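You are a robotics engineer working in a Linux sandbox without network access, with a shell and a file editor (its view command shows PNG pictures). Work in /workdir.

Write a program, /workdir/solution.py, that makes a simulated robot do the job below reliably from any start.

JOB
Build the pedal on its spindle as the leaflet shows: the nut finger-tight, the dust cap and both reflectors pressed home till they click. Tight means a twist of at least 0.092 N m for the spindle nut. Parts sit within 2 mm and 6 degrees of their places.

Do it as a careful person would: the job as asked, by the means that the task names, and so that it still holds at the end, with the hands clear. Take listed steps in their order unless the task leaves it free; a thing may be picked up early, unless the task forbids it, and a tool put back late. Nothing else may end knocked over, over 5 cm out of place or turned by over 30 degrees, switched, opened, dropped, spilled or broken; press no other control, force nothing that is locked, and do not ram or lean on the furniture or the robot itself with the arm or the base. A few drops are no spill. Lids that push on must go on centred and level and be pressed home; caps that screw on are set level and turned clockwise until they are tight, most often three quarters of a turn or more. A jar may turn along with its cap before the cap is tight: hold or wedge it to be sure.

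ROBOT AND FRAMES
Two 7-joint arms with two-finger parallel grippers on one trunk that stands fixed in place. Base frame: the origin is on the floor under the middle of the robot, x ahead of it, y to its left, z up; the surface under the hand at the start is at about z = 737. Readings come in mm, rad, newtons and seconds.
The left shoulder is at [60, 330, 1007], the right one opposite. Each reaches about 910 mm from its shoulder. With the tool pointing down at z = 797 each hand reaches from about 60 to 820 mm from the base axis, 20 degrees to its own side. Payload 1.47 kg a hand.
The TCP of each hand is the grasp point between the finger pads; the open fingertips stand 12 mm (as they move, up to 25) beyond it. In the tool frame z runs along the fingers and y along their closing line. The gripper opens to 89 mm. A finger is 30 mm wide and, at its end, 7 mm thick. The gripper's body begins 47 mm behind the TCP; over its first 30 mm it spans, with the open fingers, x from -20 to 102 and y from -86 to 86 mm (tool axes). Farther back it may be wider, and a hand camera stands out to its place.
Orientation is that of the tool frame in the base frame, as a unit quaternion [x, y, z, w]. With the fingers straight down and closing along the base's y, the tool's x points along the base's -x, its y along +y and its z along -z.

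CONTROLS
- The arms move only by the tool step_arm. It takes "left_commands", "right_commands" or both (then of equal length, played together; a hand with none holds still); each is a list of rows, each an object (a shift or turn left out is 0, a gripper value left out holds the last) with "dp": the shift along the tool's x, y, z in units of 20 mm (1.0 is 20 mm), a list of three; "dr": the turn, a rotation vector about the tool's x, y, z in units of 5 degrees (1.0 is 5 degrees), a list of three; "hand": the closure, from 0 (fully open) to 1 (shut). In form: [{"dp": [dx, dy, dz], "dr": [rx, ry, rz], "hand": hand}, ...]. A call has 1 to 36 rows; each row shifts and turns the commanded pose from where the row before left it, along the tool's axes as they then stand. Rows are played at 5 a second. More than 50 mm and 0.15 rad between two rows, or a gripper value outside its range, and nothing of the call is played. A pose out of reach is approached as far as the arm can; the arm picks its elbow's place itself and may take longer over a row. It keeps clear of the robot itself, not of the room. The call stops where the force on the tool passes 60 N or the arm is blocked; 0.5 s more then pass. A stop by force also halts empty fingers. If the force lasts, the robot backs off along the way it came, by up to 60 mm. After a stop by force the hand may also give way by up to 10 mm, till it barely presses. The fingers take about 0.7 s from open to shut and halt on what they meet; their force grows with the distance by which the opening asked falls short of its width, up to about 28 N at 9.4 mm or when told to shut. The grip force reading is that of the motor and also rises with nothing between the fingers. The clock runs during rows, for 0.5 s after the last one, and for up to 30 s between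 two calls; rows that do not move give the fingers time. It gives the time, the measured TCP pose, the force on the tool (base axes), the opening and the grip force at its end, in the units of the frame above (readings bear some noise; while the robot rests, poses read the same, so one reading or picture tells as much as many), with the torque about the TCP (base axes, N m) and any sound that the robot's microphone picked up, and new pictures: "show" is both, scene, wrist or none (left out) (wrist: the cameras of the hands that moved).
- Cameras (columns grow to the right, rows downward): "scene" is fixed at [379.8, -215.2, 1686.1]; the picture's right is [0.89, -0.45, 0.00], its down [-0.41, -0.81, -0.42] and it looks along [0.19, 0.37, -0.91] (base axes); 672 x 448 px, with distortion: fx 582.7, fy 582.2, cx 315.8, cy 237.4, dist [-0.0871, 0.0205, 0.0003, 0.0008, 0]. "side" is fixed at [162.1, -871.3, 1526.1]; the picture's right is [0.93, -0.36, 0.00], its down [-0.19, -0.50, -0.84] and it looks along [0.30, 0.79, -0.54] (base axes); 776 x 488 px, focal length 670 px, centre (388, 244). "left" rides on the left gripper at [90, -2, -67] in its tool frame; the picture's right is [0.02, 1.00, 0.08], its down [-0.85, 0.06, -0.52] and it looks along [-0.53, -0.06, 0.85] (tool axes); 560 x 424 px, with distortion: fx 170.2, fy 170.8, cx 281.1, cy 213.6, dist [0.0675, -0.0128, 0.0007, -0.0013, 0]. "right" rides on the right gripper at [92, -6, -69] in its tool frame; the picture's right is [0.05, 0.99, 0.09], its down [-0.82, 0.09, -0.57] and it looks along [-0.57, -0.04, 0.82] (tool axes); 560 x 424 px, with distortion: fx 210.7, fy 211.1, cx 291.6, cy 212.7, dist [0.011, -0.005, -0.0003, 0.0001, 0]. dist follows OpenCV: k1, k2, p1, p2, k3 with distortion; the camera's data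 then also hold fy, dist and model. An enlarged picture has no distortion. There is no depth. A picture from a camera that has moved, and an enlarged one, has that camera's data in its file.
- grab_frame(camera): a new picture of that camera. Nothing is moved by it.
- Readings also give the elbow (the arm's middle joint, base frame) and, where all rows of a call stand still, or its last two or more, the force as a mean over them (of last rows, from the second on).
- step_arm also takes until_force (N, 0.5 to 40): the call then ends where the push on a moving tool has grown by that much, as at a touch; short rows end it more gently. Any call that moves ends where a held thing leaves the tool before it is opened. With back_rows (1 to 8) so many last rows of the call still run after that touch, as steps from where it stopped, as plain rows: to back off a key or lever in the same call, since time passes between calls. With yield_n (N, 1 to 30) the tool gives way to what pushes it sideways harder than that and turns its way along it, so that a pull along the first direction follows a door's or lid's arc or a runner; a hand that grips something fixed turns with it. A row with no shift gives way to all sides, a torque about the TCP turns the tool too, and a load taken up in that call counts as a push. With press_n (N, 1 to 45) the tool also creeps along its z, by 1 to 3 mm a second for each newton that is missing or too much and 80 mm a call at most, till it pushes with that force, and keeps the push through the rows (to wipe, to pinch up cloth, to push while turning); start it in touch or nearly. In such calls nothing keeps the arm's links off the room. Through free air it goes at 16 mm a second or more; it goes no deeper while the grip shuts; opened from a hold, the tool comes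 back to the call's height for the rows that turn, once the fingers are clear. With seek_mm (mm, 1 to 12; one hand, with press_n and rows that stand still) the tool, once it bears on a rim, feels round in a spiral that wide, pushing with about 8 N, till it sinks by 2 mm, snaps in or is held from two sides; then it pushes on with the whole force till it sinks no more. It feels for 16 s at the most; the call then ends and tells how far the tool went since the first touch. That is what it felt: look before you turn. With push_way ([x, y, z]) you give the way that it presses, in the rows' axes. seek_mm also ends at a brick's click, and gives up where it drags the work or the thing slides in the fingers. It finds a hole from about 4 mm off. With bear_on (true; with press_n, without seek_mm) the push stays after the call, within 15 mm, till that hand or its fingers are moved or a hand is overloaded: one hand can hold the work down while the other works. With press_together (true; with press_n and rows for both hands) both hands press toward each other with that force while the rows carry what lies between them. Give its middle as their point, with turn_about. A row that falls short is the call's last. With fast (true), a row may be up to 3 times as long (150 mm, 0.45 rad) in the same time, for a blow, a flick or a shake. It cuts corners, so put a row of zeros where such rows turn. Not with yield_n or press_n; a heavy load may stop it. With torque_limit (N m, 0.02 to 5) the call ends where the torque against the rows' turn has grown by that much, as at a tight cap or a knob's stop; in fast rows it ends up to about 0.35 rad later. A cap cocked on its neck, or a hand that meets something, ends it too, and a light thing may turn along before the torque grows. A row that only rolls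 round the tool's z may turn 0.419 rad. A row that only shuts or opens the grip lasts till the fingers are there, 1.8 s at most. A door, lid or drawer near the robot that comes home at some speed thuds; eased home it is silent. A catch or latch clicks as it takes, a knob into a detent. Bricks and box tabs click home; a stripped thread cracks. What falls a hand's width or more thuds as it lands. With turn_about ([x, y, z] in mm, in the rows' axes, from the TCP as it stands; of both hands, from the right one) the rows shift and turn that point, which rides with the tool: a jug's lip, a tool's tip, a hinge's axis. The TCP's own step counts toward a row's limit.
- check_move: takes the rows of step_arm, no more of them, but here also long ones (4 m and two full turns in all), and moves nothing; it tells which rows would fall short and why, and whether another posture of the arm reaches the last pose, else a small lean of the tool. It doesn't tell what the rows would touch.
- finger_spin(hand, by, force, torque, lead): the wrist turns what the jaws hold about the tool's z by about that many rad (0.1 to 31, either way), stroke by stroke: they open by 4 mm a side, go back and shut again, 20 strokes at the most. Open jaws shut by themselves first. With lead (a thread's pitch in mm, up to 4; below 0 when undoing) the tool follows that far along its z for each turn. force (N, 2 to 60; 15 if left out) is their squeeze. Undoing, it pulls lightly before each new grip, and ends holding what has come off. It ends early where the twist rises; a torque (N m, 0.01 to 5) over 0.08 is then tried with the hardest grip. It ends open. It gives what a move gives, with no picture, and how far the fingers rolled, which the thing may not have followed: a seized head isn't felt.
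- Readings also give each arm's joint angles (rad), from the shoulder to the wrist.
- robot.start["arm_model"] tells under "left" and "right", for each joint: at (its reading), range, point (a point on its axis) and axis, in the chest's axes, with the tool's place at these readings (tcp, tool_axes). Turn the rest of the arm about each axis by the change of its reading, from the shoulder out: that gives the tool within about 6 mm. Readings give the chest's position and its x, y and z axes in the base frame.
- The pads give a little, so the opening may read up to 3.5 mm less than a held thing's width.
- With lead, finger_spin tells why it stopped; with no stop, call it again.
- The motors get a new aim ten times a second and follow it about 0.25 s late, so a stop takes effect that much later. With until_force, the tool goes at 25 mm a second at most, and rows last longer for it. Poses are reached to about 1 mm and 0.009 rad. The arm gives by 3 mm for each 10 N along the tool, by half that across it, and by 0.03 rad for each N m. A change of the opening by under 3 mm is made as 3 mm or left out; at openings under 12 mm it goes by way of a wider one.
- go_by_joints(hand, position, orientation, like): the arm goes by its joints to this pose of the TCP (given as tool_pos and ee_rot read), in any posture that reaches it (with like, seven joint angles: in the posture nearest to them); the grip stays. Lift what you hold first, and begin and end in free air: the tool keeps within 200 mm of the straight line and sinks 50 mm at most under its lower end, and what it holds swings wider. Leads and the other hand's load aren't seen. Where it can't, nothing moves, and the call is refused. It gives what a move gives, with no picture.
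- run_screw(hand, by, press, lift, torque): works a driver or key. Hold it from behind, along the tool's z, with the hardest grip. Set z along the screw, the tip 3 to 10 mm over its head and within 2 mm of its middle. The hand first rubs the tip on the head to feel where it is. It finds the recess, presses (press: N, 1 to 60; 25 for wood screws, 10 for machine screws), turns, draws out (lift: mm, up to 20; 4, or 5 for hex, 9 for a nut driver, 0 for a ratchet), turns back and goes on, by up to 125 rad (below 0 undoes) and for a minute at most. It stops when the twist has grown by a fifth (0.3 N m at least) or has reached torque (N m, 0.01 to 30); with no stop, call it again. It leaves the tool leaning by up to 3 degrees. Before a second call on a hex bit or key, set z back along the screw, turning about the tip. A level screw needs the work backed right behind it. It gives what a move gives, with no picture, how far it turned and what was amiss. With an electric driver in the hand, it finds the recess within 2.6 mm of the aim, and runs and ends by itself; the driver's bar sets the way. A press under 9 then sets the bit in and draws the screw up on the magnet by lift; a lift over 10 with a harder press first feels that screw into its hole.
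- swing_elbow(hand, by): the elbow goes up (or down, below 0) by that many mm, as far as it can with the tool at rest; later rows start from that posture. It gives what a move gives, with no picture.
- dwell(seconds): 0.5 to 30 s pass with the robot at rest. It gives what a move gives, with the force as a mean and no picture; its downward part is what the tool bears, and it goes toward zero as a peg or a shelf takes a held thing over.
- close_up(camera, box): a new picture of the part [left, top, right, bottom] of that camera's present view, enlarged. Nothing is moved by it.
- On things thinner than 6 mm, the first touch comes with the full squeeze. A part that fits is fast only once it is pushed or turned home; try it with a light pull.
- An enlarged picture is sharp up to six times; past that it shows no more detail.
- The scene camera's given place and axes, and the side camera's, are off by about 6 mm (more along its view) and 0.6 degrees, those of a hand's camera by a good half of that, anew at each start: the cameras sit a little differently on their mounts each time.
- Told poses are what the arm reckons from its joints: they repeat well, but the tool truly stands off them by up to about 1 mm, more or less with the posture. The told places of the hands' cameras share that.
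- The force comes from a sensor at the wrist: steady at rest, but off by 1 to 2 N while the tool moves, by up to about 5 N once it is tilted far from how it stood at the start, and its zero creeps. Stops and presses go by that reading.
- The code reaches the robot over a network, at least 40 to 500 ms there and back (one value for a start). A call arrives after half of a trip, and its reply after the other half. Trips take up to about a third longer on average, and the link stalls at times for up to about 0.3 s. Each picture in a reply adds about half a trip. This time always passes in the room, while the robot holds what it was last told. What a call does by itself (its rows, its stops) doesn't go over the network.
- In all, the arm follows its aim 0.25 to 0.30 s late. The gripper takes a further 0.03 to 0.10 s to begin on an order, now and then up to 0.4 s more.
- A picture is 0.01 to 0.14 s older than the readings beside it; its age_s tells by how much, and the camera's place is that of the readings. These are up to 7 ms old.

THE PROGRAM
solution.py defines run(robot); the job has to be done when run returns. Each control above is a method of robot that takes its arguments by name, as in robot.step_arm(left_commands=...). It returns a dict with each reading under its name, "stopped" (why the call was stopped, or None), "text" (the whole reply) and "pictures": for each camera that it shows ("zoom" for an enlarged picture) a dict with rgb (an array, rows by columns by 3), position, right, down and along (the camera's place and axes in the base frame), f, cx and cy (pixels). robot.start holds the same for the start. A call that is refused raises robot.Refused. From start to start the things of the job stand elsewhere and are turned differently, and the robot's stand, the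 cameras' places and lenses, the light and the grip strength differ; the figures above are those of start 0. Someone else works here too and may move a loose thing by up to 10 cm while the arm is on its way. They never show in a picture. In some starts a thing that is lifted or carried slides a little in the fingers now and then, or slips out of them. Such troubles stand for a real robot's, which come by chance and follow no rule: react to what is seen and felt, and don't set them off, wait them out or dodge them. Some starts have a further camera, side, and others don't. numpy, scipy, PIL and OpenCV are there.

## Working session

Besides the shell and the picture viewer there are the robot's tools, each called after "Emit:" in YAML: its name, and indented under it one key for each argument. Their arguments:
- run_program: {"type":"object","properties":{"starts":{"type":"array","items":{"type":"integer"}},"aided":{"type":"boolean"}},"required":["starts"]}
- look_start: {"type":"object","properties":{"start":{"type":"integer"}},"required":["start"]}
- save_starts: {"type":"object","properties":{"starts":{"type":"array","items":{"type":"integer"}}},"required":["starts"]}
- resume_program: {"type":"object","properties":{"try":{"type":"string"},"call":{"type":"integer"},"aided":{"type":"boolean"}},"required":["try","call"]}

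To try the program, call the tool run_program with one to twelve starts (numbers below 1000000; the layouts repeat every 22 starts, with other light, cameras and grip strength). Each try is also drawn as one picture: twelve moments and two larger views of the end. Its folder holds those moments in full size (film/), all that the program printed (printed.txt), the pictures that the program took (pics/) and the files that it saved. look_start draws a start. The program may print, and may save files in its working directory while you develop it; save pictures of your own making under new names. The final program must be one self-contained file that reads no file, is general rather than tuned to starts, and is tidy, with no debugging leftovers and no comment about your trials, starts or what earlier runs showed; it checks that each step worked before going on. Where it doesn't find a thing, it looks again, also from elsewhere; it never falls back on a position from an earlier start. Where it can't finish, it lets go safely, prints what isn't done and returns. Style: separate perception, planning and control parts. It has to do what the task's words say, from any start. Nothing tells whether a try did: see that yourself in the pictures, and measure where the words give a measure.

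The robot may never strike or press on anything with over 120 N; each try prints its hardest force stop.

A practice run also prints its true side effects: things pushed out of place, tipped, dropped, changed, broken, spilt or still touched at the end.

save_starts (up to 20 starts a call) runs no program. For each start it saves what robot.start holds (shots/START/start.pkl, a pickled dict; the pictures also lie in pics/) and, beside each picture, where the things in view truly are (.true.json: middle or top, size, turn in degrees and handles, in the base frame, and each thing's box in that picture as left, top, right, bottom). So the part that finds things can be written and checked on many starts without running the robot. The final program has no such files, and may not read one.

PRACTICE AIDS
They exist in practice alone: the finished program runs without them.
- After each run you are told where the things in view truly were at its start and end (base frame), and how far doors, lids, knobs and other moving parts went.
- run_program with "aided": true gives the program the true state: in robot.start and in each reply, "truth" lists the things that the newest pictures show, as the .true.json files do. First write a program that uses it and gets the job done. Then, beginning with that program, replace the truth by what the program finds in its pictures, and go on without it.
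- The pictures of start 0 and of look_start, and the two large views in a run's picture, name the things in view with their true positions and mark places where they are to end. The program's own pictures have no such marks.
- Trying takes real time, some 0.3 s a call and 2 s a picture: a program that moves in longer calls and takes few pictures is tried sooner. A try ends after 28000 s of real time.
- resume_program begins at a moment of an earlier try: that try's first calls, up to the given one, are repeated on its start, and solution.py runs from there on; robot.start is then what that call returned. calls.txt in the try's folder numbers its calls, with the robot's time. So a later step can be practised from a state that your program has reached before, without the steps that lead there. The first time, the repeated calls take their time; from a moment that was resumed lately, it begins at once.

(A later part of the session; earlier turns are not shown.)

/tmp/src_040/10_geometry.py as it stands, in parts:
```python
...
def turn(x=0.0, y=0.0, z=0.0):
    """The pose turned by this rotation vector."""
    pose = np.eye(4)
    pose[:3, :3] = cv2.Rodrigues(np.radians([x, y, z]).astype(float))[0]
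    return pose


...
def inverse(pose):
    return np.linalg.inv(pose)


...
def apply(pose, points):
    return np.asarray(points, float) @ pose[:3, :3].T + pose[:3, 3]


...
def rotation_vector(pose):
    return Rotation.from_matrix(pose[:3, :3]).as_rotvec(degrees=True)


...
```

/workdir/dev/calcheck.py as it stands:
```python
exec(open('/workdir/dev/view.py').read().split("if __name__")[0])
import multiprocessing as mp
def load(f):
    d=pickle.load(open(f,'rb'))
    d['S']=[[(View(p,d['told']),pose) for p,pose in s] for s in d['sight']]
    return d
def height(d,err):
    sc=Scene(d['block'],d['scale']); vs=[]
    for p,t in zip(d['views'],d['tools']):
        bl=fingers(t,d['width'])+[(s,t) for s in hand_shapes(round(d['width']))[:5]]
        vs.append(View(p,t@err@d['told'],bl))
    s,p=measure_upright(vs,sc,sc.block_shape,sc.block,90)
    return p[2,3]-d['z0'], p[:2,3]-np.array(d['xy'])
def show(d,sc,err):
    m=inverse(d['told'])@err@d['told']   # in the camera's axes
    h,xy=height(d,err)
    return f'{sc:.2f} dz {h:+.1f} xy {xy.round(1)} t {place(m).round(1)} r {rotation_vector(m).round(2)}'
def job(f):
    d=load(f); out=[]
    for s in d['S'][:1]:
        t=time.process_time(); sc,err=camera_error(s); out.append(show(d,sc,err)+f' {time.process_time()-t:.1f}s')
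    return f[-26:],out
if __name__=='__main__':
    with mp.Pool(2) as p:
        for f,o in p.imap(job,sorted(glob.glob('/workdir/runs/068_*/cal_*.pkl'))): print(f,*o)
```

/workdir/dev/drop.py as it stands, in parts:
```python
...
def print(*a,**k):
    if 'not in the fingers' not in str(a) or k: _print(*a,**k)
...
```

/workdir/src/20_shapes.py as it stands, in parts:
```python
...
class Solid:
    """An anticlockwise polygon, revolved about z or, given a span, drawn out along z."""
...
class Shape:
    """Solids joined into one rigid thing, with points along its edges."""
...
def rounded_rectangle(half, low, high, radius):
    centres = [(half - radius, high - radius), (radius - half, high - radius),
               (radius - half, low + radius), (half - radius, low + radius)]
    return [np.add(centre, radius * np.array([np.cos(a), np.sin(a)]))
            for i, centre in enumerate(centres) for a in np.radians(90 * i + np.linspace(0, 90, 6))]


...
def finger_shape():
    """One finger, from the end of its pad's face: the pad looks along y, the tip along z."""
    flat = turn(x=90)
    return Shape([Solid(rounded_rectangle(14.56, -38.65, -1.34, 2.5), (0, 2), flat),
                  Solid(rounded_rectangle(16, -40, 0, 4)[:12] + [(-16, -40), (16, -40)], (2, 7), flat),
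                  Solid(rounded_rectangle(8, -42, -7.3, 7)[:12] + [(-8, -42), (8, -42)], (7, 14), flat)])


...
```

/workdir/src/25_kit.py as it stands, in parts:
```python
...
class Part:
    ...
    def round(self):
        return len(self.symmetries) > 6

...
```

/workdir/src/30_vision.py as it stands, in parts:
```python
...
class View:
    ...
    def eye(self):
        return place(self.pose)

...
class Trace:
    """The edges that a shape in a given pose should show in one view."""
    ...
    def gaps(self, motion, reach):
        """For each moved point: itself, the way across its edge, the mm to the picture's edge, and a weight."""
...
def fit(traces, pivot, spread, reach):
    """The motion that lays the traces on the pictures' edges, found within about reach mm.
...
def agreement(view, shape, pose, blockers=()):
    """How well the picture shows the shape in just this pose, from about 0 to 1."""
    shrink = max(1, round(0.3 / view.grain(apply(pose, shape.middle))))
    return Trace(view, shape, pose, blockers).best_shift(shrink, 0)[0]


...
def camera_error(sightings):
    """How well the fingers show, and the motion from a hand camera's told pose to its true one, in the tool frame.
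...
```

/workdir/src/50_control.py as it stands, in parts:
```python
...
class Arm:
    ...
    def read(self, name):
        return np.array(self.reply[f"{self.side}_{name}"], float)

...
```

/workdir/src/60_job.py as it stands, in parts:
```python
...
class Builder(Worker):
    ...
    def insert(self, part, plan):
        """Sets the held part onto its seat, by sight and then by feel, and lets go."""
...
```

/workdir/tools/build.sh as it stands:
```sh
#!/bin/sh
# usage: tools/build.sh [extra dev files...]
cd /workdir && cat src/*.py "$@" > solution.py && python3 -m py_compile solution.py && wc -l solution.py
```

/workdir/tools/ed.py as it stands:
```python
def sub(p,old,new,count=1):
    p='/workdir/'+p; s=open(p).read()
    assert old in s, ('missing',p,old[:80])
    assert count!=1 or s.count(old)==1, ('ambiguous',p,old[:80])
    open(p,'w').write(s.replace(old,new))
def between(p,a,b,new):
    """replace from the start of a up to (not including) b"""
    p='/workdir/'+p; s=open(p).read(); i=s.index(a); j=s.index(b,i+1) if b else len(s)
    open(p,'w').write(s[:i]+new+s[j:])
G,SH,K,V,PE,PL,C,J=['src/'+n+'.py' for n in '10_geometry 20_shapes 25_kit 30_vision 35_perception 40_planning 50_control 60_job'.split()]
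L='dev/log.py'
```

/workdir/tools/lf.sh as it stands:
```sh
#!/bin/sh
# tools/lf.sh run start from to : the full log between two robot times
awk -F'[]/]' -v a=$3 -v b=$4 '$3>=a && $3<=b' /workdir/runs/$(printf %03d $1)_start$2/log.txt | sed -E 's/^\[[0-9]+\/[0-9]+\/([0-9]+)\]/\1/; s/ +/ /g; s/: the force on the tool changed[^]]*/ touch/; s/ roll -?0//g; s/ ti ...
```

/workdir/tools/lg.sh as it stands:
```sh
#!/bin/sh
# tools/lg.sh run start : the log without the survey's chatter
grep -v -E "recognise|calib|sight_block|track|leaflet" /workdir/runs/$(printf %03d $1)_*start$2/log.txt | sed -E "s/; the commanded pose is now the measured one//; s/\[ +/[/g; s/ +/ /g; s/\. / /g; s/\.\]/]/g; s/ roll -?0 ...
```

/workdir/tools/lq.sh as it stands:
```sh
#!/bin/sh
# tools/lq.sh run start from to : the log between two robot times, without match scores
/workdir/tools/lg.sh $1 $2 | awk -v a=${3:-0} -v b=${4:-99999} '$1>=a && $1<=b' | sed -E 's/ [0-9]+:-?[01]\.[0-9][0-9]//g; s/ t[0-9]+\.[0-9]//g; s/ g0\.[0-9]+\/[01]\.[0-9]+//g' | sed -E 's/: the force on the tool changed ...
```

```bash
cd /workdir && cat src/50_control.py
```

```text
# ---------------------------------------------------------------------------------------------
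# Control
# ---------------------------------------------------------------------------------------------

EASY_JOINTS = [0, -0.3, 0, 1.5, 0, 1.5, 0]  # rad: elbow up, wrist bent down


class Setback(Exception):
    """A step went wrong in a way that another attempt may mend."""


def rows_through(start, poses):
    """The rows of step_arm that lead through these poses."""
    steps = [inverse(a) @ b for a, b in zip([start, *poses], poses)]
    return [{"dp": (place(step) / 20).tolist(), "dr": (rotation_vector(step) / 5).tolist()} for step in steps]


def straight(start, end, step):
    """Poses that lead straight to the end, at most step mm and a few degrees apart."""
    offset, rotation = place(end) - place(start), rotation_vector(inverse(start) @ end)
    count = int(max(length(offset) / step, length(rotation) / min(step, 8))) + 1
    return [shift(*offset * t) @ start @ turn(*rotation * t) for t in np.arange(1, count + 1) / count]


class Arm:
    """One arm with its gripper. Its pose is the one that the tool was last told to take."""

    def __init__(self, robot, side):
        self.robot, self.side, self.reply = robot, side, robot.start
        model = robot.start["arm_model"][side]
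        self.shoulder = np.add(robot.start["chest position"], model["point"][0])
        self.sense = -np.sign(np.dot(model["axis"][6], model["tool_axes"][2]))
        self.pose, self.clicked = self.measured, False

    def read(self, name):
        return np.array(self.reply[f"{self.side}_{name}"], float)

    @property
    def measured(self):
        return shift(*self.read("tool_pos")) @ turn(*Rotation.from_quat(self.read("ee_rot")).as_rotvec(degrees=True))

    @property
    def force(self):
        return self.read("wrist_force")

    @property
    def width(self):
        return float(self.read("gripper_width"))

    @property
    def purchase(self):
        """About how hard the held thing can be pushed before it slides in the fingers."""
        return max(0.4 * float(self.read("grasp_force")), 2.0)

    @property
    def joints(self):
        return np.degrees(self.read("joint angles"))

    @property
    def twist(self):
        return self.sense * self.joints[6]

    @property
    def wound(self):
        """Whether the shoulder, the upper arm or the forearm has rolled so far that it hampers the hand."""
        return (abs(self.joints[[0, 2, 4]]) > [135, 135, 115]).any()

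    def call(self, control, **arguments):
        try:
            self.reply = control(**arguments)
        except self.robot.Refused as refusal:
            raise Setback(f"a move was refused ({refusal})") from refusal
        self.clicked |= bool(re.search(r"heard:.*(click|snap)", self.reply["text"]))

    def play(self, poses, **options):
        """Goes through the poses, one in each row. Returns whether nothing stopped it."""
        for first in range(0, len(poses), 36):
            batch = poses[first:first + 36]
            self.call(self.robot.step_arm, **{f"{self.side}_commands": rows_through(self.pose, batch)}, **options)
            if self.reply["stopped"] or re.search("out of reach|leant on", self.reply["text"]):
                self.pose = self.measured
                return False
            self.pose = batch[-1]
        return True

    def can_play(self, poses):
        """Whether the arm could go through these poses, judged by as many of them as fit into one call."""
        rows = rows_through(self.pose, poses[::-(len(poses) // 36 + 1)][::-1])
        try:
            return "fall short" not in self.robot.check_move(**{f"{self.side}_commands": rows})["text"]
        except self.robot.Refused:
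            return False

    def move(self, pose, step=8.0, **options):
        return self.play(straight(self.pose, pose, step), **options)

    def retreat(self, pose):
        """Moves the empty hand away, even if the robot takes that for losing its hold and stops."""
        any(self.move(pose) for _ in range(3))

    @property
    def elbow_astray(self):
        """Whether the elbow should be swung back over the line from shoulder to wrist.

        With a straight wrist that may wind the arm, so then it is done only to keep off the wall.
        """
        wrist = posture(self.shoulder, self.pose)[0]
        stray = dot(self.read("elbow") - self.shoulder, unit(np.cross(UP, wrist - self.shoulder)))
        return abs(stray) > 55 and (self.joints[5] > 35 or self.read("elbow")[1] > SIDES[1] + 15)

    def raise_elbow(self):
        self.call(self.robot.swing_elbow, hand=self.side, by=150)
        self.pose = self.measured

    def straighten_wrist(self):
        inward = -turn(z=self.twist)[:3, 0]
        wrist = WRIST[0] * inward - WRIST[1] * UP
        self.move(self.pose @ about(wrist, turn(*self.joints[5] * np.cross(inward, UP))), 25)

    def unwind(self, pose):
        """Goes to this pose by the joints, into an easy posture. Returns whether there was a way."""
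        try:
            self.call(self.robot.go_by_joints, hand=self.side, position=place(pose).tolist(),
                      orientation=Rotation.from_matrix(pose[:3, :3]).as_quat().tolist(), like=EASY_JOINTS)
        except Setback:
            return False
        self.pose = self.measured
        return True

    def reached(self, pose, tolerance):
        """Whether the freely moving tool is at this pose. If not, later moves start from where it is."""
        error = inverse(pose) @ self.measured
        if length(place(error)) < tolerance and length(rotation_vector(error)) < tolerance / 1.5:
            return True
        self.pose = self.measured
        return False

    def approach(self, pose):
        """Moves slowly to the pose, or to a touch just short of it. From an earlier touch it backs off."""
        start = self.pose
        if not self.move(pose, 4, until_force=5) and length(place(pose) - place(self.pose)) > 3.5:
            self.move(start)
            raise Setback("the hand met something on its way in")

    def grip(self, width):
        closure = float(np.clip(1 - width / 89, 0, 1))
        self.call(self.robot.step_arm, **{f"{self.side}_commands": [{"hand": closure}, {}, {}]})

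    def holds(self, width, give):
        """Whether the fingers are squeezing a thing this wide, which may give by so much."""
        return self.read("grasp_force") > 1.5 and self.width > max(width - give, width / 2)

    def clasp(self, width, soft):
        """Shuts the fingers on a thing this wide. A soft one is held lightly, unless a peg in it keeps it round."""
        if soft:
            self.grip(width - 7)
        if self.width > width - 2:
            self.grip(0)

    def press(self, depth, force, step, to_click=False, sway=np.eye(4)):
        """Goes down in steps, by this depth or till it pushes this hard, and eases off. Returns how far it sank.

        The arm is springy and pushes sideways too, so each step gives way to the sideways load.
        Sway is a motion made to and fro with the steps, which frees a part that sticks.
        """
        start, zero, load, sunk = self.pose, self.force, np.zeros(3), 0.0
        self.clicked = False
        while load[2] < force and sunk < depth - 0.5 and not (to_click and self.clicked):
            down = min(step, max(depth - sunk + load[2], 1.8), max(force - load[2], 1.8))
            going = self.move(shift(*np.clip(0.25 * load[:2], -2, 2), -down) @ sway @ self.pose)
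            load, sunk, sway = self.force - zero, start[2, 3] - self.measured[2, 3], inverse(sway)
            skid = length(self.measured[:2, 3] - start[:2, 3])
            if not going or skid > 4 or self.measured[2, 3] - self.pose[2, 3] > 60:
                break
        self.move(placed(start, place(self.measured)))
        return sunk

    def work_down(self, depth, limit, axis):
        """Presses a tight ring this far down its shaft. Returns the least force that moved it.

        A ring leaps when it gives, so the force is raised only while it sticks. Upright fingers
        twist it to and fro about the axis; leaning ones press on its near and its far side in turn.
        """
        start, opening, leaning = self.pose, self.width, tilt(self.pose) < 160
        way = leaning * unit(start[:3, 2] * [1, 1, 0])
        force, least, sunk, stalls = 14, limit, 0.0, 0
        for offset in [0] + [-3.5, 2] * 9:
            twist = 12 if offset and not leaning and sunk < depth - 2.5 else 0
            self.retreat(shift(*offset * way - sunk * UP) @ start)
            gain = self.press(PUSH_GAP + depth - sunk + 6, force, 3.5, sway=about(axis, turn(z=twist))) - PUSH_GAP
            if not -1 < self.width - opening < 4:  # the load has forced the fingers onto the shaft or round the ring
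                break
            self.retreat(shift(z=PUSH_GAP) @ self.pose)
            sunk, stalls = sunk + gain, stalls + 1 if gain < 0.6 and force == limit else 0
            least = min(least, force) if gain > 2.5 else least
            if stalls == 2 or force == limit and sunk > depth - 2:
                break
            force = limit if sunk > depth - 2.5 else min(force + 8 * (gain < 2.5), limit)
        return least

    def press_hardest(self):
        """Pushes down with all the force that the arm allows, and eases off."""
        start = self.pose
        self.play([start] * 20, press_n=45, yield_n=2, push_way=(-UP @ start[:3, :3]).tolist())
        self.pose = placed(start, place(self.measured))

    def work_free(self, pivot, zero):
        """Lifts what is held off its place, rocking it about the pivot under a light pull if it sticks."""
        start, rise, angle = self.pose, 4.5, 0.0
        for _ in range(30):
            if not self.move(shift(z=rise) @ about(pivot, turn(*start[:3, 0] * angle)) @ start):
                return False
            pull, risen = zero[2] - self.force[2], apply(self.measured @ inverse(start), pivot)[2] - pivot[2]
            if risen > 8:
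                return True
            rise += np.clip((4.3 - pull) / 1.2, -2, 4)
            angle = np.copysign(min(abs(angle) + 2.5, 11), -angle) if pull > 2.2 else 0.0
        return False

    def is_held_down(self):
        """Whether what the fingers hold resists a light pull."""
        start, zero = self.pose, self.force
        self.move(shift(z=3) @ start)
        held = zero[2] - self.force[2] > 1.8 and self.measured[2, 3] < start[2, 3] + 1
        self.move(start)
        return held

    def spin(self, angle, torque, lead):
        """Screws on what is between the fingers. Returns whether the twist rose to this torque."""
        self.call(self.robot.finger_spin, hand=self.side, by=angle, force=15, torque=torque, lead=lead)
        self.pose = self.measured
        return "rose to the torque" in self.reply["text"]

    def wrench(self, torque):
        """Grips the nut between the open fingers and turns it on slowly. Returns whether it took this torque."""
        self.move(self.pose @ turn(z=-60 * (self.twist < 0)))  # back by one flat, to give the wrist room
        opening, zero, tight = self.width, self.read("torque")[2], False
        self.grip(0)
        for _ in range(40):
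            going = self.move(self.pose @ turn(z=1.5))
            tight = self.read("torque")[2] - zero > torque
            if tight or not going:
                break
        self.grip(opening)
        return tight
```

```bash
cd /workdir && for s in 196 218 257 254 244; do echo "== $s"; grep -n "held\|turned in\|>pick\|set_aside\|put_down" runs/069_start$s/log.txt | grep -v "not reached" | grep -i -B1 -A1 "green\|red" | head -12 | cut -c1-200; done; for s in 252 256; do echo "== $s"; grep -n "60 N\|hardest" runs/069_start$s/log.txt | cut -c1-260; done
```

```text
== 196
== 218
49:[285/30/220] held d(tool) [-0.01  0.    0.02] rot [-0.    0.11 -0.06] v33:0.88
59:[402/32/304] press [15.2 30.   3.5] 8.8 2.7:2(1,0) 2.8:7(-1,0) 2.9:11(-3,-1) 3.0:15(-3,-2) 3.1:18(-4,-2) 4.0:21(-4,-1) 5.2:24(-3,-2) 5.8:28(-5,-2) 7.3:28(-2,0) 7.9:30(-3,-1) 8.8:30(-3,0) 8.8:3['sto
72:[504/51/382] held d(tool) [ 0.13 -0.29 -0.64] rot [0.17 0.09 0.13] v42:0.74
== 257
== 254
== 244
66:[461/35/333] held d(tool) [ 0.03 -0.01 -0.02] rot [0.07 0.05 0.12] v41:0.93
77:[582/37/435] press [15.8 38.   3.5] 4.9 2.4:0(1,0) 2.6:4(-1,0) 2.7:10(-4,-2) 2.8:14(-4,-1) 2.9:18(-4,-2) 2.9:22(-4,-2) 3.1:27(-4,-2) 4.3:28(-1,-1) 4.8:32(-4,-2) 4.9:36(-3,-1) 4.9:39(-3,-1) 3.9:0(0,
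93:[720/56/538] held d(tool) [0.1  0.34 0.58] rot [-0.44  0.57  0.95] v50:0.49 v50:0.59
== 252
46:[332/29/247] press [22.4 30.   3.5] 7.2 2.1:2(0,-1)>1.8 2.2:7(-2,0)>1.7 2.4:10(-1,-1)>1.6 2.5:15(-3,-3) 2.9:20(-4,-3) 7.2:2['stopped in row 1 (right hand): the force on the tool passed its limit at 60 N (the readings are from after the stop); the commanded 
== 256
127:[1115/80/838] press [16.5 38.   3.5] 4.4 4.2:2 4.1:6(1,0)>1.7 4.3:11(-3,-1) 4.3:14(-1,-1)>2.4 4.4:19(-2,-2)>2.2 4.6:22(-1,-2)>2.7 4.6:26(-2,-1)>3.2 4.4:2(-2,0)>3.2['stopped in row 2 (right hand): the force on the tool passed its limit at 60 N (the readings
```

```bash
cd /workdir && for s in 196 218 257 254 244; do echo "== $s"; grep "held d" runs/069_start$s/log.txt | cut -c1-130 | awk '{l=$0; gsub(/[][]/," "); for(i=1;i<=NF;i++) if($i=="rot"){ m=0; for(j=1;j<=3;j++){v=$(i+j); if(v<0)v=-v; if(v>m)m=v}; if(m>3) print l}}'; done; W=420 tools/lf.sh 69 252 290 345;  W=420 tools/lf.sh 69 256 1080 1140
```

```text
== 196
[1145/84/855] held d(tool) [-1.35 -0.04  0.39] rot [ 0.16 -7.67  1.26] v57:0.79
== 218
[130/23/98] held d(tool) [ 0.3   0.02 -0.3 ] rot [ 0.03 -3.18 -0.06] v22:0.87
[667/72/513] held d(tool) [-1.22 -0.05 -0.52] rot [ 1.07  8.68 -4.  ] v54:0.44 v54:0.74
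== 257
[792/79/578] held d(tool) [ 0.38 -0.01  0.43] rot [ 0.27  8.74 -1.01] v54:0.51 v54:0.73
[1092/103/785] held d(tool) [-0.   -0.03  1.18] rot [-0.05 -3.08  0.07] v71:0.75
== 254
[372/31/277] held d(tool) [ 0.08 -0.05 -0.1 ] rot [ 3.39  7.15 -3.23] v33:0.90
[801/86/589] held d(tool) [ 0.25  0.22 -1.06] rot [-1.05 -4.1  -5.01] v59:0.80
== 244
[723/56/542] held d(tool) [ 0.26 -0.03 -0.15] rot [-0.45  0.06  3.01] v51:0.73
[892/80/670] held d(tool) [-1.22  0.02 -2.88] rot [-0.39  9.6   1.51] v62:0.47 v62:0.71
300 fixture True [602.67 65.92 749.11] yaw -0.7 v29:0.75 v30:0.73 =0.73 t0.1
300 mounted seal True [0.26 0.31 0.7 ] yaw -0.6 tilt 0.1 high 54 v29:0.87 v30:0.85 =0.85 t0.1 
300 transfer red bearing right cost 7.3 w 24 pick [545. -81. 777.] face -100 lean 45 end [596. 62. 812.] face -151 lean 45 h 0.0 foot [-9.08 0. 19.48]
318 loose red bearing True [547.34 -74.45 759.79] [547.34 -74.45 756.85] yaw 15.2 table 737.3 v31:0.90 v32:0.97 =0.90 t0.1 
318 transfer red bearing right cost 7.3 w 24 pick [545. -82. 777.] face -105 lean 45 end [598. 62. 812.] face -151 lean 45 h 0.0 foot [-9.08 -0. 19.48]
326 UNWIND right [ -2. -7. 27. 108. -1. 70. 24.]
341 clasp 23.6 23.2 G 28.0
344 work_free True -4.4:-2 -7.7:-2 -10.9:-1(0,-1) w 23.2
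344 transfer red bearing right cost 4.5 w 24 end [598. 62. 812.] face -151 lean 45 h 0.0 foot [-9.08 -0. 19.48]
1083 reply right ['fingers rolled: 12.636', 'strokes: 7', 'stopped: the twist at the wrist rose to the torque asked for'] [622. -28. 894.] face -166 lean 1 w 19.5 F [-0.9 1.1 0.4]
1090 wrench True twist 37 -0.01 0.11 0.24 -0.01
1100 fixture True [621.76 -27.82 754.25] yaw 9.4 body [0. 0. 0.] yaw -90.0 v76:0.81 v77:0.83 =0.82 t0.1 v76:0.78 v77:0.80 =0.78 t0.4 g0.920/0.921
1100 mounted nut True [-0.04 -0.34 0.32] yaw 8.2 tilt 0.3 high -138 v76:0.62 v77:0.75 =0.60 t0.3 
1100 transfer dust cap right cost 5.3 w 30 pick [788. 26. 778.] face -130 lean 30 end [621. -28. 899.] face -156 lean 30 h 0.9 foot [-17.26 -0. 30.78]
1112 loose dust cap True [787.28 26.6 752.08] [787.28 26.6 742.48] yaw 4.1 table 742.5 v78:0.95 v79:0.94 =0.93 t0.1 v78:0.69 v79:0.69 =0.64 t179.8 
1112 transfer dust cap right cost 5.2 w 30 pick [787. 26. 778.] face -131 lean 30 end [621. -28. 898.] face -156 lean 30 h 0.9 foot [-17.26 -0. 30.78]
1121 clasp 29.9 30.0 G 28.2
1124 work_free True -11.2:0 w 30.0
1124 transfer dust cap right cost 0.7 w 30 end [621. -28. 898.] face -156 lean 30 h 0.9 foot [-17.26 -0. 30.78]
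1132 fixture True [621.8 -27.78 754.12] yaw 9.4 body [0. 0. 0.] yaw -90.1 v80:0.84 v81:0.87 =0.87 t0.1 v80:0.78 v81:0.80 =0.79 t0.3 g0.922/0.921
1132 held d(tool) [-0.14 0. -0.28] rot [-0.1 -0.1 0.01] v82:0.90
1137 held d(tool) [ 0.01 -0.03 0. ] rot [0.08 0.06 0.07] v83:0.85
```

```bash
cd /workdir && sed -n 43,49p runs/069_start252/log.txt | cut -c1-520; echo; sed -n 124,131p runs/069_start256/log.txt | cut -c1-620; echo; grep -l "passed its limit" runs/0[4-6]*_start*/log.txt | wc -l; grep -h -o "passed its limit at [0-9]* N" runs/0[4-6]*_start*/log.txt | sort | uniq -c
```

```text
[290/29/220] press [26.6 14.   3.5] 6.7 2.7:1(-1,0) 3.0:6(-3,-1) 4.5:8(-2,-1) 6.4:9(-2,-1) 6.6:13(-2,-2) 6.7:14(-2,-1) 6.2:2(-2,0)>1.5 w 13.6
[302/29/227] press [23.9 14.   3.5] 3.3 2.0:2>2.2 2.2:6(-1,-2)>2.1 3.1:10(-2,-1)>1.6 3.3:14(-3,-3) 3.0:2(-2,0)>1.8 w 13.6
[317/29/238] press [24.6 22.   3.5] 6.2 4.9:4(-1,0) 5.1:8(-2,-2) 5.5:12(-4,-2) 5.7:16(-4,-3) 6.0:19(-3,-2) 6.2:22(-3,-3) 5.7:2(1,0) w 13.6
[332/29/247] press [22.4 30.   3.5] 7.2 2.1:2(0,-1)>1.8 2.2:7(-2,0)>1.7 2.4:10(-1,-1)>1.6 2.5:15(-3,-3) 2.9:20(-4,-3) 7.2:2['stopped in row 1 (right hand): the force on the tool passed its limit at 60 N (the readings are from after the stop); the commanded pose is now the measured one'] 7.0:2(1,0) w 13.6
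[356/29/260] press [19.2 30.   3.5] 8.0 2.5:2(-1,0) 2.8:6(-1,-1) 4.7:8(-1,0) 5.9:12(-1,-1) 6.2:16(-3,-2) 6.4:19(-3,-2) 6.9:24(-5,-4) 7.3:26(-3,-1) 7.5:29(-3,-3) 8.0:31(-2,-2) 7.5:1(1,1) w 13.6
[379/29/274] press [15.2 30.   3.5] 8.5 2.1:2(-1,0) 2.4:7(-1,-2) 4.9:8(-1,-1) 5.4:12(-2,-2) 6.5:16(-4,-3) 6.7:18(-2,-2) 8.3:22(-3,-3) 8.4:25(-3,-1) 8.4:29(-3,-3) 8.5:31(-2,-2) 7.7:3(0,-1) w 13.6
[405/29/288] press [10.7 38.   3.5] 4.2 3.1:1 3.3:6(-2,-2) 3.5:10(-3,-3) 3.6:14(-4,-3) 3.8:18(-3,-3) 3.9:22(-3,-3) 4.0:26(-4,-3) 4.1:30(-5,-4) 4.2:34(-5,-4) 4.1:37(-3,-2) 4.2:39(-3,-3) 3.2:3(0,-1) w 13.6

[1048/80/800] press [23.  22.   3.5] 7.2 3.8:4(1,0) 4.2:7(-1,-1)>1.7 4.8:11(-1,-1)>1.6 5.2:14(-2,0)>2.0 5.7:18(-3,-2)>2.0 6.7:21(-3,-1)>1.7 7.2:23(-3,-2)>1.7 7.1:1(-1,0)>2.1 w 10.5
[1067/80/812] press [19.8 22.   3.5] 5.9 4.1:4(1,1) 4.1:9(-2,-1)>2.1 4.1:12(1,0)>2.6 4.2:17(-2,-1)>3.1 4.5:21(-3,-2)>3.4 5.3:21>3.2 5.9:24(-2,-2)>3.0 5.8:2>3.3 w 9.9
[1091/80/825] press [17.9 30.   3.5] 5.4 3.6:2 3.7:5(0,1) 3.8:10(0,1)>2.2 4.0:14(0,-1)>2.9 4.2:18(-2,-1)>3.4 4.7:23(-4,-2)>3.2 4.9:25(-3,-1)>3.5 5.2:28(-1,-2)>3.8 5.4:31(-2,0)>3.8 5.5:2(1,0)>4.6 w 10.5
[1115/80/838] press [16.5 38.   3.5] 4.4 4.2:2 4.1:6(1,0)>1.7 4.3:11(-3,-1) 4.3:14(-1,-1)>2.4 4.4:19(-2,-2)>2.2 4.6:22(-1,-2)>2.7 4.6:26(-2,-1)>3.2 4.4:2(-2,0)>3.2['stopped in row 2 (right hand): the force on the tool passed its limit at 60 N (the readings are from after the stop); the commanded pose is now the measured one'] 4.8:2>4.2 w 10.5
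[1155/80/855] press [16.1 38.   3.5] 11.1 4.6:4(1,0)>1.6 4.7:10(-4,-2) 4.4:13(-1,-1)>2.4 4.5:16(-2,0)>2.6 4.7:21(-1,-1)>3.0 5.4:25(-4,-2)>3.3 6.2:28(-3,-2)>3.1 7.4:30(-4,-2)>3.2 8.7:32(-1,-1)>2.6 10.6:34(-2,0)>3.0 11.1:39(-5,-3)>2.9 10.9:3>3.3 w 9.9
[1161/80/862] not reached [ 0.33 -0.59 -2.43] [ 0.04  0.36 -0.05]
[1164/80/866] not reached [-0.27 -0.32  1.17] [ 0.18  0.27 -0.05]
[1168/83/867] fixture True [622.33 -28.67 753.96] yaw 9.4 tilt 0.0 body [ 0.29  0.26 -0.  ] yaw -96.5 tilt 0.0 v62:0.60 v63:0.69 =0.74 t0.2 v62:0.53 v63:0.69 =0.72 t0.6 g0.922/0.921 v62:0.88 v63:0.80 =0.79 t0.0

2
      2 passed its limit at 60 N
```

```bash
cd /workdir && python3 - <<'EOF'
import glob,re,numpy as np
np.set_printoptions(precision=3,suppress=True)
def get(pat,lim):
    R=[]
    for f in glob.glob(pat):
        for l in open(f):
            if '] calib ' in l:
                v=[float(x) for x in re.findall(r'-?\d+\.?\d*(?:e-?\d+)?',l.split('calib')[1])[:7]]
                if v[0]>lim: R.append(v)
    R=np.array(R); print(len(R),R.mean(0),R.std(0),(R.std(0)/len(R)**.5)[4:], 'min',R[:,0].min())
get('runs/069_*/log.txt',0); get('runs/0[45]*/log.txt',.5);get('runs/06[0-6]*/log.txt',.5)
EOF
cat > /tmp/c2.py <<'EOF'
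exec(open('/workdir/dev/calcheck.py').read().split("if __name__=='__main__':\n    with")[0])
def job(f):
    d=load(f); s=d['S'][0]; sc,err=camera_error(s); m=inverse(err); out=[]
    for i,(v,p) in enumerate(s):
        t=Trace(v,finger_shape(),m@p); pts,across,gaps,w=t.gaps(np.eye(4),0.4)
        b=inverse(m@p); q=apply(b,pts); a=across@b[:3,:3].T; tan=t.tangents@b[:3,:3].T
        sx=1 if p[0,0]>0 else -1
        out.append(np.column_stack([q*[sx,1,1],a*[sx,1,1],abs(tan).argmax(1),gaps,w,np.full(len(w),i//2)]))
    return np.vstack(out)
with mp.Pool(2) as p: A=np.vstack(p.map(job,sorted(glob.glob('/workdir/runs/068_*/cal_*.pkl'))))
import collections
for wide in (0,1):
    B=A[A[:,9]==wide]; G=collections.defaultdict(list)
    for r in B:
        k=int(r[6]); key=tuple('-' if i==k else round(r[i],1) for i in range(3)); G[key].append(r)
    for key,rows in sorted(G.items(),key=lambda kv:-sum(r[8] for r in kv[1]))[:12]:
        r=np.array(rows); w=r[:,8]; print(wide,tuple(map(str,key)),int(w.sum()/16),(r[:,3:6]*r[:,7:8]*w[:,None]).sum(0)/w.sum())
EOF
python3 /tmp/c2.py
```

```text
24 [ 0.644  0.517 -0.423 -1.308 -0.004  0.065 -0.069] [0.013 2.949 2.03  4.226 0.181 0.163 0.248] [0.037 0.033 0.051] min 0.62
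117 [ 0.537 -0.051 -0.294  0.173  0.017 -0.002  0.038] [0.021 2.337 2.167 2.17  0.207 0.156 0.222] [0.019 0.014 0.021] min 0.51
36 [ 0.539  0.037 -0.283  0.49   0.002  0.031  0.074] [0.021 2.122 1.938 2.101 0.163 0.158 0.195] [0.027 0.026 0.033] min 0.51
0 ('16.0', '-7.0', '-') 261 [ 0. -0. -0.]
0 ('-14.6', '-0.0', '-') 232 [ 0.   -0.03  0.  ]
0 ('8.0', '-14.0', '-') 180 [-0.01  0.03 -0.  ]
0 ('-', '0.0', '-1.3') 135 [ 0.   -0.03 -0.  ]
0 ('14.6', '-0.0', '-') 104 [ 0.01 -0.05 -0.  ]
0 ('16.0', '-2.0', '-') 92 [-0.    0.02  0.  ]
0 ('-', '-0.0', '-38.6') 51 [ 0.   -0.01 -0.  ]
0 ('15.2', '-', '-1.6') 50 [0.02 0.   0.02]
0 ('-', '-2.0', '-40.0') 39 [-0.    0.03  0.01]
0 ('-', '-7.0', '-40.0') 35 [-0.    0.02  0.01]
0 ('5.1', '-', '-8.6') 32 [-0.01 -0.   -0.01]
0 ('-14.5', '0.0', '-') 25 [ 0.   -0.04  0.  ]
1 ('16.0', '-7.0', '-') 322 [ 0. -0. -0.]
1 ('-14.6', '0.0', '-') 289 [ 0.   -0.01 -0.  ]
1 ('8.0', '-14.0', '-') 211 [-0.04  0.05  0.  ]
1 ('16.0', '-2.0', '-') 157 [ 0.   -0.01 -0.  ]
1 ('-', '-0.0', '-1.3') 156 [ 0.   -0.03 -0.02]
1 ('14.6', '-0.0', '-') 67 [ 0.05 -0.08  0.  ]
1 ('-', '0.0', '-38.6') 65 [-0.   -0.02 -0.03]
1 ('-', '-7.0', '-40.0') 54 [-0.    0.03  0.05]
1 ('-', '-2.0', '-40.0') 49 [0.   0.02 0.02]
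1 ('-14.5', '0.0', '-') 32 [ 0.02 -0.04 -0.  ]
1 ('-16.0', '-', '-40.0') 29 [0.03 0.   0.09]
1 ('-', '-14.0', '-42.0') 26 [-0.  0.  0.]
```

```bash
cd /workdir && cat > /tmp/c2.py <<'EOF'
exec(open('/workdir/dev/calcheck.py').read().split("if __name__=='__main__':\n    with")[0])
def fs(L,P):
    flat = turn(x=90)
    return Shape([Solid(rounded_rectangle(14.56, -L, -1.34, 2.5), (0, 2), flat),
                  Solid(rounded_rectangle(16, -P, 0, 4)[:12] + [(-16, -P), (16, -P)], (2, 7), flat),
                  Solid(rounded_rectangle(8, -42, -7.3, 7)[:12] + [(-8, -42), (8, -42)], (7, 14), flat)])
V=[(47.2,48.6),(38.65,40),(38.75,40),(38.85,40),(38.55,40),(38.65,39.85),(38.65,40.15),(38.75,39.85),(38.7,48.6)]; SH=[fs(*v) for v in V]
def job(f):
    d=load(f); sc,err=camera_error(d['S'][0]); out=[]
    for sh in SH:
        o=[]
        for s in d['S']:
            m=inverse(err)
            for reach in (2,.6): m=fit([Trace(v,sh,m@p) for v,p in s],d['told'],[4,4,4,.2,.2,.2],reach)@m
            e=inverse(m)@inverse(err)
            o.append([np.mean([agreement(v,sh,m@p) for v,p in s]),*rotation_vector(inverse(m)),*apply(e,[0,0,25])-[0,0,25],*apply(e,[0,0,130])-[0,0,130]])
        out.append(o)
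    return out
with mp.Pool(2) as p: A=np.array(p.map(job,sorted(glob.glob('/workdir/runs/068_*/cal_*.pkl'))))
np.set_printoptions(precision=3)
for i,v in enumerate(V): print(v,A[:,i].mean((0,1)),'repeat',A[:,i].std(1).mean(0)[7:])
EOF
python3 /tmp/c2.py
```

```text
(47.2, 48.6) [ 0.561  0.098  0.106  0.02   0.001 -0.001  0.051 -0.026 -0.011  0.051] repeat [0.151 0.021 0.079]
(38.65, 40) [ 0.676  0.097  0.161  0.024  0.033  0.001 -0.013  0.109 -0.007 -0.014] repeat [0.095 0.018 0.06 ]
(38.75, 40) [ 0.675  0.094  0.16   0.023  0.041  0.002 -0.042  0.114 -0.001 -0.043] repeat [0.094 0.017 0.057]
(38.85, 40) [ 0.671  0.094  0.158  0.022  0.044  0.002 -0.051  0.113 -0.002 -0.051] repeat [0.095 0.018 0.058]
(38.55, 40) [ 0.676  0.1    0.156  0.024  0.025 -0.001  0.007  0.092 -0.015  0.006] repeat [0.112 0.017 0.066]
(38.65, 39.85) [ 0.676  0.094  0.083  0.023 -0.018  0.002  0.043 -0.086 -0.001  0.043] repeat [0.101 0.014 0.057]
(38.65, 40.15) [ 0.67   0.101  0.176  0.024  0.042 -0.001 -0.008  0.144 -0.018 -0.008] repeat [0.172 0.019 0.079]
(38.75, 39.85) [ 0.674  0.095  0.084  0.022 -0.011  0.001  0.028 -0.078 -0.003  0.028] repeat [0.112 0.016 0.061]
(38.7, 48.6) [ 0.613  0.097  0.131  0.021  0.017 -0.     0.014  0.037 -0.01   0.014] repeat [0.136 0.023 0.068]
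```

```bash
cd /workdir && python3 - <<'EOF'
import sys; sys.path.insert(0,'/workdir/tools')
from ed import *
sub(SH,'''rounded_rectangle(14.56, -38.65, -1.34, 2.5)''','''rounded_rectangle(14.56, -38.7, -1.34, 2.5)''')
sub(SH,'''rounded_rectangle(16, -40, 0, 4)[:12] + [(-16, -40), (16, -40)]''','''rounded_rectangle(16, -39.9, 0, 4)[:12] + [(-16, -39.9), (16, -39.9)]''')
EOF
for a in "196 770 900" "218 470 550" "257 540 620" "254 240 300"; do set -- $a; echo "== $1"; W=210 tools/lq.sh 69 $1 $2 $3; done
```

```text
== 196
774 fixture True [671.62 -38.41 747.61] yaw -2.9 body [-0.01 -0.08 -0 ] yaw -89.9
774 transfer green bearing right cost 1.3 w 21 pick [604 -179 776] face -160 lean -0 end [665 -42 893] face -153 lean -0 h 12.9 foot [7 -0 20.78]
788 not reached [-0.7 -1.1 -0.1] [0.1 -0.02 0.12]
800 not reached [-1.19 0.63 -0.52] [-0 0 0.03]
805 loose green bearing True [609.31 -177.08 756.89] [609.31 -177.08 753.5 ] yaw 15.2 table 734.2 
805 transfer green bearing right cost 1.3 w 21 pick [603 -179 774] face -165 lean -0 end [664 -42 891] face -153 lean -0 h 12.9 foot [7 -0 20.78]
817 clasp 21.3 20.7 G 28.0
837 work_free True 0.7:-8 0.6:-6 -0.4:-3 -0.8:-5 -1.2:-2 -1.3:-7 -1.2:-6 -0.8:-4 -1.5:-3 -1.2:-6 -1.7:-4 -1.3:-5 -2.4:-4 -4.0:1 -8.4:0 w 21.3
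837 transfer green bearing right cost 0.0 w 21 end [664 -42 891] face -153 lean -0 h 12.9 foot [7 -0 20.78]
842 not reached [0.44 0.89 -0.94] [-0.25 0.06 0.36]
846 not reached [-0.06 0.35 1.36] [0.53 0.25 -0.12]
848 fixture True [670.88 -39.46 746.26] yaw -3.1 body [-0.05 -0.12 -0 ] yaw -89.9
848 held d(tool) [1.17 0 -0.02] rot [-0.02 -1.8 -0.11]
855 held d(tool) [-1.35 -0.04 0.39] rot [0.16 -7.67 1.26]
855 SETBACK it has turned in the fingers
855 transfer green bearing right cost 0.1 w 21 end [662 -44 891] face -152 lean 9 h 12.9 foot [6.82 -0.03 21.15]
861 fixture True [671.02 -39.68 746.51] yaw -3.1 body [-0.07 -0.09 -0 ] yaw -89.9
861 held d(tool) [-0.24 -0.01 0.2 ] rot [0.1 -0.27 0.05]
867 held d(tool) [0.06 -0 -0.05] rot [0.02 0.04 -0.01]
874 press [7.4 2 1.8] 2.9 2.9:2 2.9:3 2.9:1 w 21.3
882 press [7.4 5 1.8] 4.4 3.9:2 4.4:5 4.4:1 w 21.3
888 press [3.4 8 4 ] 1.7 0.0:4(-5,-2) 0.5:7 1.6:8 1.7:10 1.6:0 w 21.3
891 touch green bearing right cost 1.0 w 0 end [671 -40 894] face -153 lean -0 foot [0 0 35.54]
898 fixture True [671.23 -39.45 746.53] yaw -3.1 body [-0.22 -0.2 -0 ] yaw -89.9
898 mounted green bearing True [0.3 0.28 13.38] yaw 0.2 tilt 0.7 high -1 
898 touch green bearing right cost 1.0 w 0 end [671 -39 894] face -153 lean -0 foot [0 0 35.54]
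== 218
476 loose green bearing True [610.5 -176.3 756.6] [610.5 -176.3 753.21] yaw 5.5 table 733.9 
476 transfer green bearing right cost 1.3 w 21 pick [609 -176 774] face -174 lean 5 end [673 -40 891] face -153 lean 5 h 12.9 foot [-0.29 -0 20.77]
480 not reached [-0.79 -0.9 0.79] [-0.12 -0.19 0.02]
485 clasp 21.4 21.2 G 28.0
506 work_free True 0.3:-7 -0.1:-5 -0.8:-4 -0.7:-3 -0.5:-8(1,4) -0.9:-2 -1.2:-6 -1.2:-6 -0.8:-4 -0.6:-3 -1.2:-7 -0.9:-1 -1.1:-8(1,4) -1.3:-4 -0.8:-6 -0.8:-2 -1.1:-6 -1.5:-5 -0.8:-4 -2.7:0 -6.2:0 -10.0:0 w 21.2
506 transfer green bearing right cost 0.0 w 21 end [673 -40 891] face -153 lean 5 h 12.9 foot [-0.29 -0 20.77]
509 not reached [-0.6 1.32 -0.89] [0.03 0.31 -0.19]
513 fixture True [671.19 -38.17 746.36] yaw -3.2 body [-0.35 -0.09 -0 ] yaw -90.1
513 held d(tool) [-1.22 -0.05 -0.52] rot [1.07 8.68 -4 ]
513 SETBACK it has turned in the fingers
513 transfer green bearing right cost 0.8 w 21 end [671 -35 891] face -82 lean -4 roll 1 h 12.9 foot [-1.51 -0.05 20.25]
522 fixture True [670.84 -38.44 745.92] yaw -3.3 body [-0.26 -0.1 -0 ] yaw -90.0
522 held d(tool) [-0.02 -0.01 0 ] rot [0.09 -0.01 -0 ]
527 held d(tool) [0 -0 0.01] rot [-0 0 0.11]
531 press [7.4 2 1.8] 2.5 2.5:2 2.5:4 2.5:1 w 21.2
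538 press [7.4 5 1.8] 4.0 3.9:2 4.0:4 4.0:6 4.0:1 w 21.2
540 press [3.3 8 4 ] 0.0 0.0:4 0.0:9(-4,-2) 0.0:0 w 21.2
543 touch green bearing right cost 1.0 w 0 end [671 -38 893] face -153 lean -0 foot [0 0 35.54]
== 257
544 not reached [1.22 -0.24 -1.24] [-0.13 0.33 0.2 ]
547 loose green bearing True [552.52 84.78 772.28] [552.52 84.78 768.8 ] yaw 4.4 table 748.9 
547 transfer green bearing left cost 0.9 w 22 pick [558 84 790] face 169 lean 5 end [619 -60 910] face 138 lean 5 h 13.3 foot [-7.3 0 20.86]
556 clasp 22.0 21.5 G 28.0
571 work_free True -0.2:-7 -0.3:-6 0.0:-6 -0.1:0 -0.8:-5 -0.4:-7 -0.3:-4 -0.4:-8 -0.1:0 -1.1:-7 -1.2:-6 -2.1:0 -7.0:-1 -10.0:-1 w 21.5
571 transfer green bearing left cost 0.1 w 22 end [619 -60 910] face 138 lean 5 h 13.3 foot [-7.3 0 20.86]
578 fixture True [616.19 -56.07 762.09] yaw 3.0 body [-3.27 -2.31 -0.13] yaw 90.4
578 held d(tool) [0.38 -0.01 0.43] rot [0.27 8.74 -1.01]
578 SETBACK it has turned in the fingers
578 transfer green bearing left cost 1.2 w 22 end [620 -49 911] face -118 lean -4 h 13.3 foot [-6.92 -0.01 21.29]
589 fixture True [616.31 -56.21 761.82] yaw 3.0 body [-3.31 -2.23 -0.13] yaw 90.4
589 held d(tool) [-0.02 -0.05 -0.04] rot [-0.03 -0.05 0.01]
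595 held d(tool) [0.07 0 -0.06] rot [-0.01 0.03 0.03]
600 press [7.5 2 1.8] 3.1 3.1:3 3.1:0 w 21.5
607 press [7.5 5 1.8] 4.9 4.9:1 4.9:3 4.9:6 4.9:1 w 21.5
609 press [3.2 8 4 ] 0.3 0.0:4 0.3:8(-4,2) 0.3:0 w 21.5
613 touch green bearing left cost 1.3 w 0 end [616 -56 912] face 138 lean -0 foot [0 0 35.75]
== 254
245 not reached [-1.46 0.27 0.83] [0.23 -0.17 -0.3 ]
251 loose red bearing True [666.08 163.28 755.68] [666.08 163.28 752.71] yaw -5.1 table 732.9 
251 transfer red bearing right cost 7.7 w 24 pick [654 158 773] face -155 lean 38 end [616 15 808] face -145 lean 37 h 0.0 foot [-1.81 -0 24.55]
256 not reached [-0.56 -1.09 -0.29] [-0.18 0.11 -0.03]
263 clasp 23.8 23.5 G 27.9
267 work_free True -1.9:-4 -6.5:-3 -11.4:-3 w 23.5
267 transfer red bearing right cost 4.0 w 24 end [616 15 808] face -145 lean 37 h 0.0 foot [-1.81 -0 24.55]
272 not reached [0.94 0.89 -0.49] [0.16 0.07 0.05]
277 fixture True [627.14 24.23 745.48] yaw -10.5
277 held d(tool) [0.08 -0.05 -0.1 ] rot [3.39 7.15 -3.23]
277 SETBACK it has turned in the fingers
277 transfer red bearing right cost 6.9 w 24 end [621 15 866] face -120 lean 30 roll 1 h 55.7 foot [-1.72 -0.05 24.45]
285 fixture True [627.23 23.75 745.28] yaw -10.5
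285 held d(tool) [-0.02 -0.04 0.02] rot [0.55 0.07 0.08]
288 held d(tool) [0.04 -0.02 -0.01] rot [0.22 0.14 0.14]
296 press [9 5 1.8] 9.0 9.0:0 w 23.5
```

```bash
cd /workdir && rm -rf src_070.bak && cp -r src src_070.bak && tools/build.sh && awk 'length>120{print FNR": "length}' solution.py; python3 -m pyflakes solution.py 2>/dev/null; grep -n -i "open(\|pickle\|truth\|TODO\|debug" solution.py; grep -n "print(" solution.py; python3 - <<'EOF'
import ast,re,collections
s=open('/workdir/solution.py').read(); t=ast.parse(s)
names=[n.name for n in ast.walk(t) if isinstance(n,(ast.FunctionDef,ast.ClassDef))]+[x.id for n in t.body if isinstance(n,ast.Assign) for x in ast.walk(n.targets[0]) if isinstance(x,ast.Name)]
print('unused:',[n for n in names if len(re.findall(r'\b'+n+r'\b',s))<2])
EOF
python3 dev/calcheck.py | cut -c1-70
```

```text
2356 solution.py
2327:                print(f"{part.name}: {setback}")
2341:                print(f"withdrawing: {setback}")
2349:                print(f"{undone.pop(0)}: fitted")
2351:            print(f"Stopped, as {setback}. Not done: {', '.join(undone)}.")
unused: ['run']
/068_start114/cal_left.pkl 0.63 dz +0.1 xy [-0.2 -0.7] t [-2.4 -2.7  8
068_start114/cal_right.pkl 0.65 dz -0.4 xy [ 0.8 -0. ] t [-3.8 -2.2  0
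/068_start166/cal_left.pkl 0.66 dz +0.8 xy [-0.7 -0.2] t [0.3 1.3 9.5]
068_start166/cal_right.pkl 0.61 dz +1.1 xy [0.6 0.3] t [-0.1  1.1  1.2
/068_start176/cal_left.pkl 0.64 dz +0.7 xy [-0.3 -0.1] t [ 2.7 -3.1  5
068_start176/cal_right.pkl 0.65 dz -0.2 xy [0.2 0. ] t [ 1.9 -0.4  0.9
/068_start191/cal_left.pkl 0.66 dz +0.7 xy [-0.8  0.1] t [-3.2 -0.9  1
068_start191/cal_right.pkl 0.64 dz -0.3 xy [-0.  -1.8] t [ 0.6 -2.3 -8
/068_start217/cal_left.pkl 0.62 dz -1.2 xy [0.8 0.1] t [-0.7  0.9 -1.9
068_start217/cal_right.pkl 0.64 dz -0.4 xy [0.1 0.3] t [-5.8 -3.   5. 
/068_start239/cal_left.pkl 0.66 dz -0.0 xy [1.4 1. ] t [ 0.8 -1.3  8.5
068_start239/cal_right.pkl 0.67 dz +0.0 xy [0.7 1.2] t [-0.9 -4.6 -7.1
/068_start241/cal_left.pkl 0.65 dz +0.8 xy [-0.3  0.9] t [1.1 0.6 6.2]
068_start241/cal_right.pkl 0.66 dz -0.4 xy [-0.8 -0.1] t [ 0.8 -1.   1
/068_start244/cal_left.pkl 0.64 dz +0.7 xy [-0.8  0.1] t [  2.2   2.2 
068_start244/cal_right.pkl 0.65 dz -0.2 xy [-0.8 -0.1] t [-3.2 -2.   4
```

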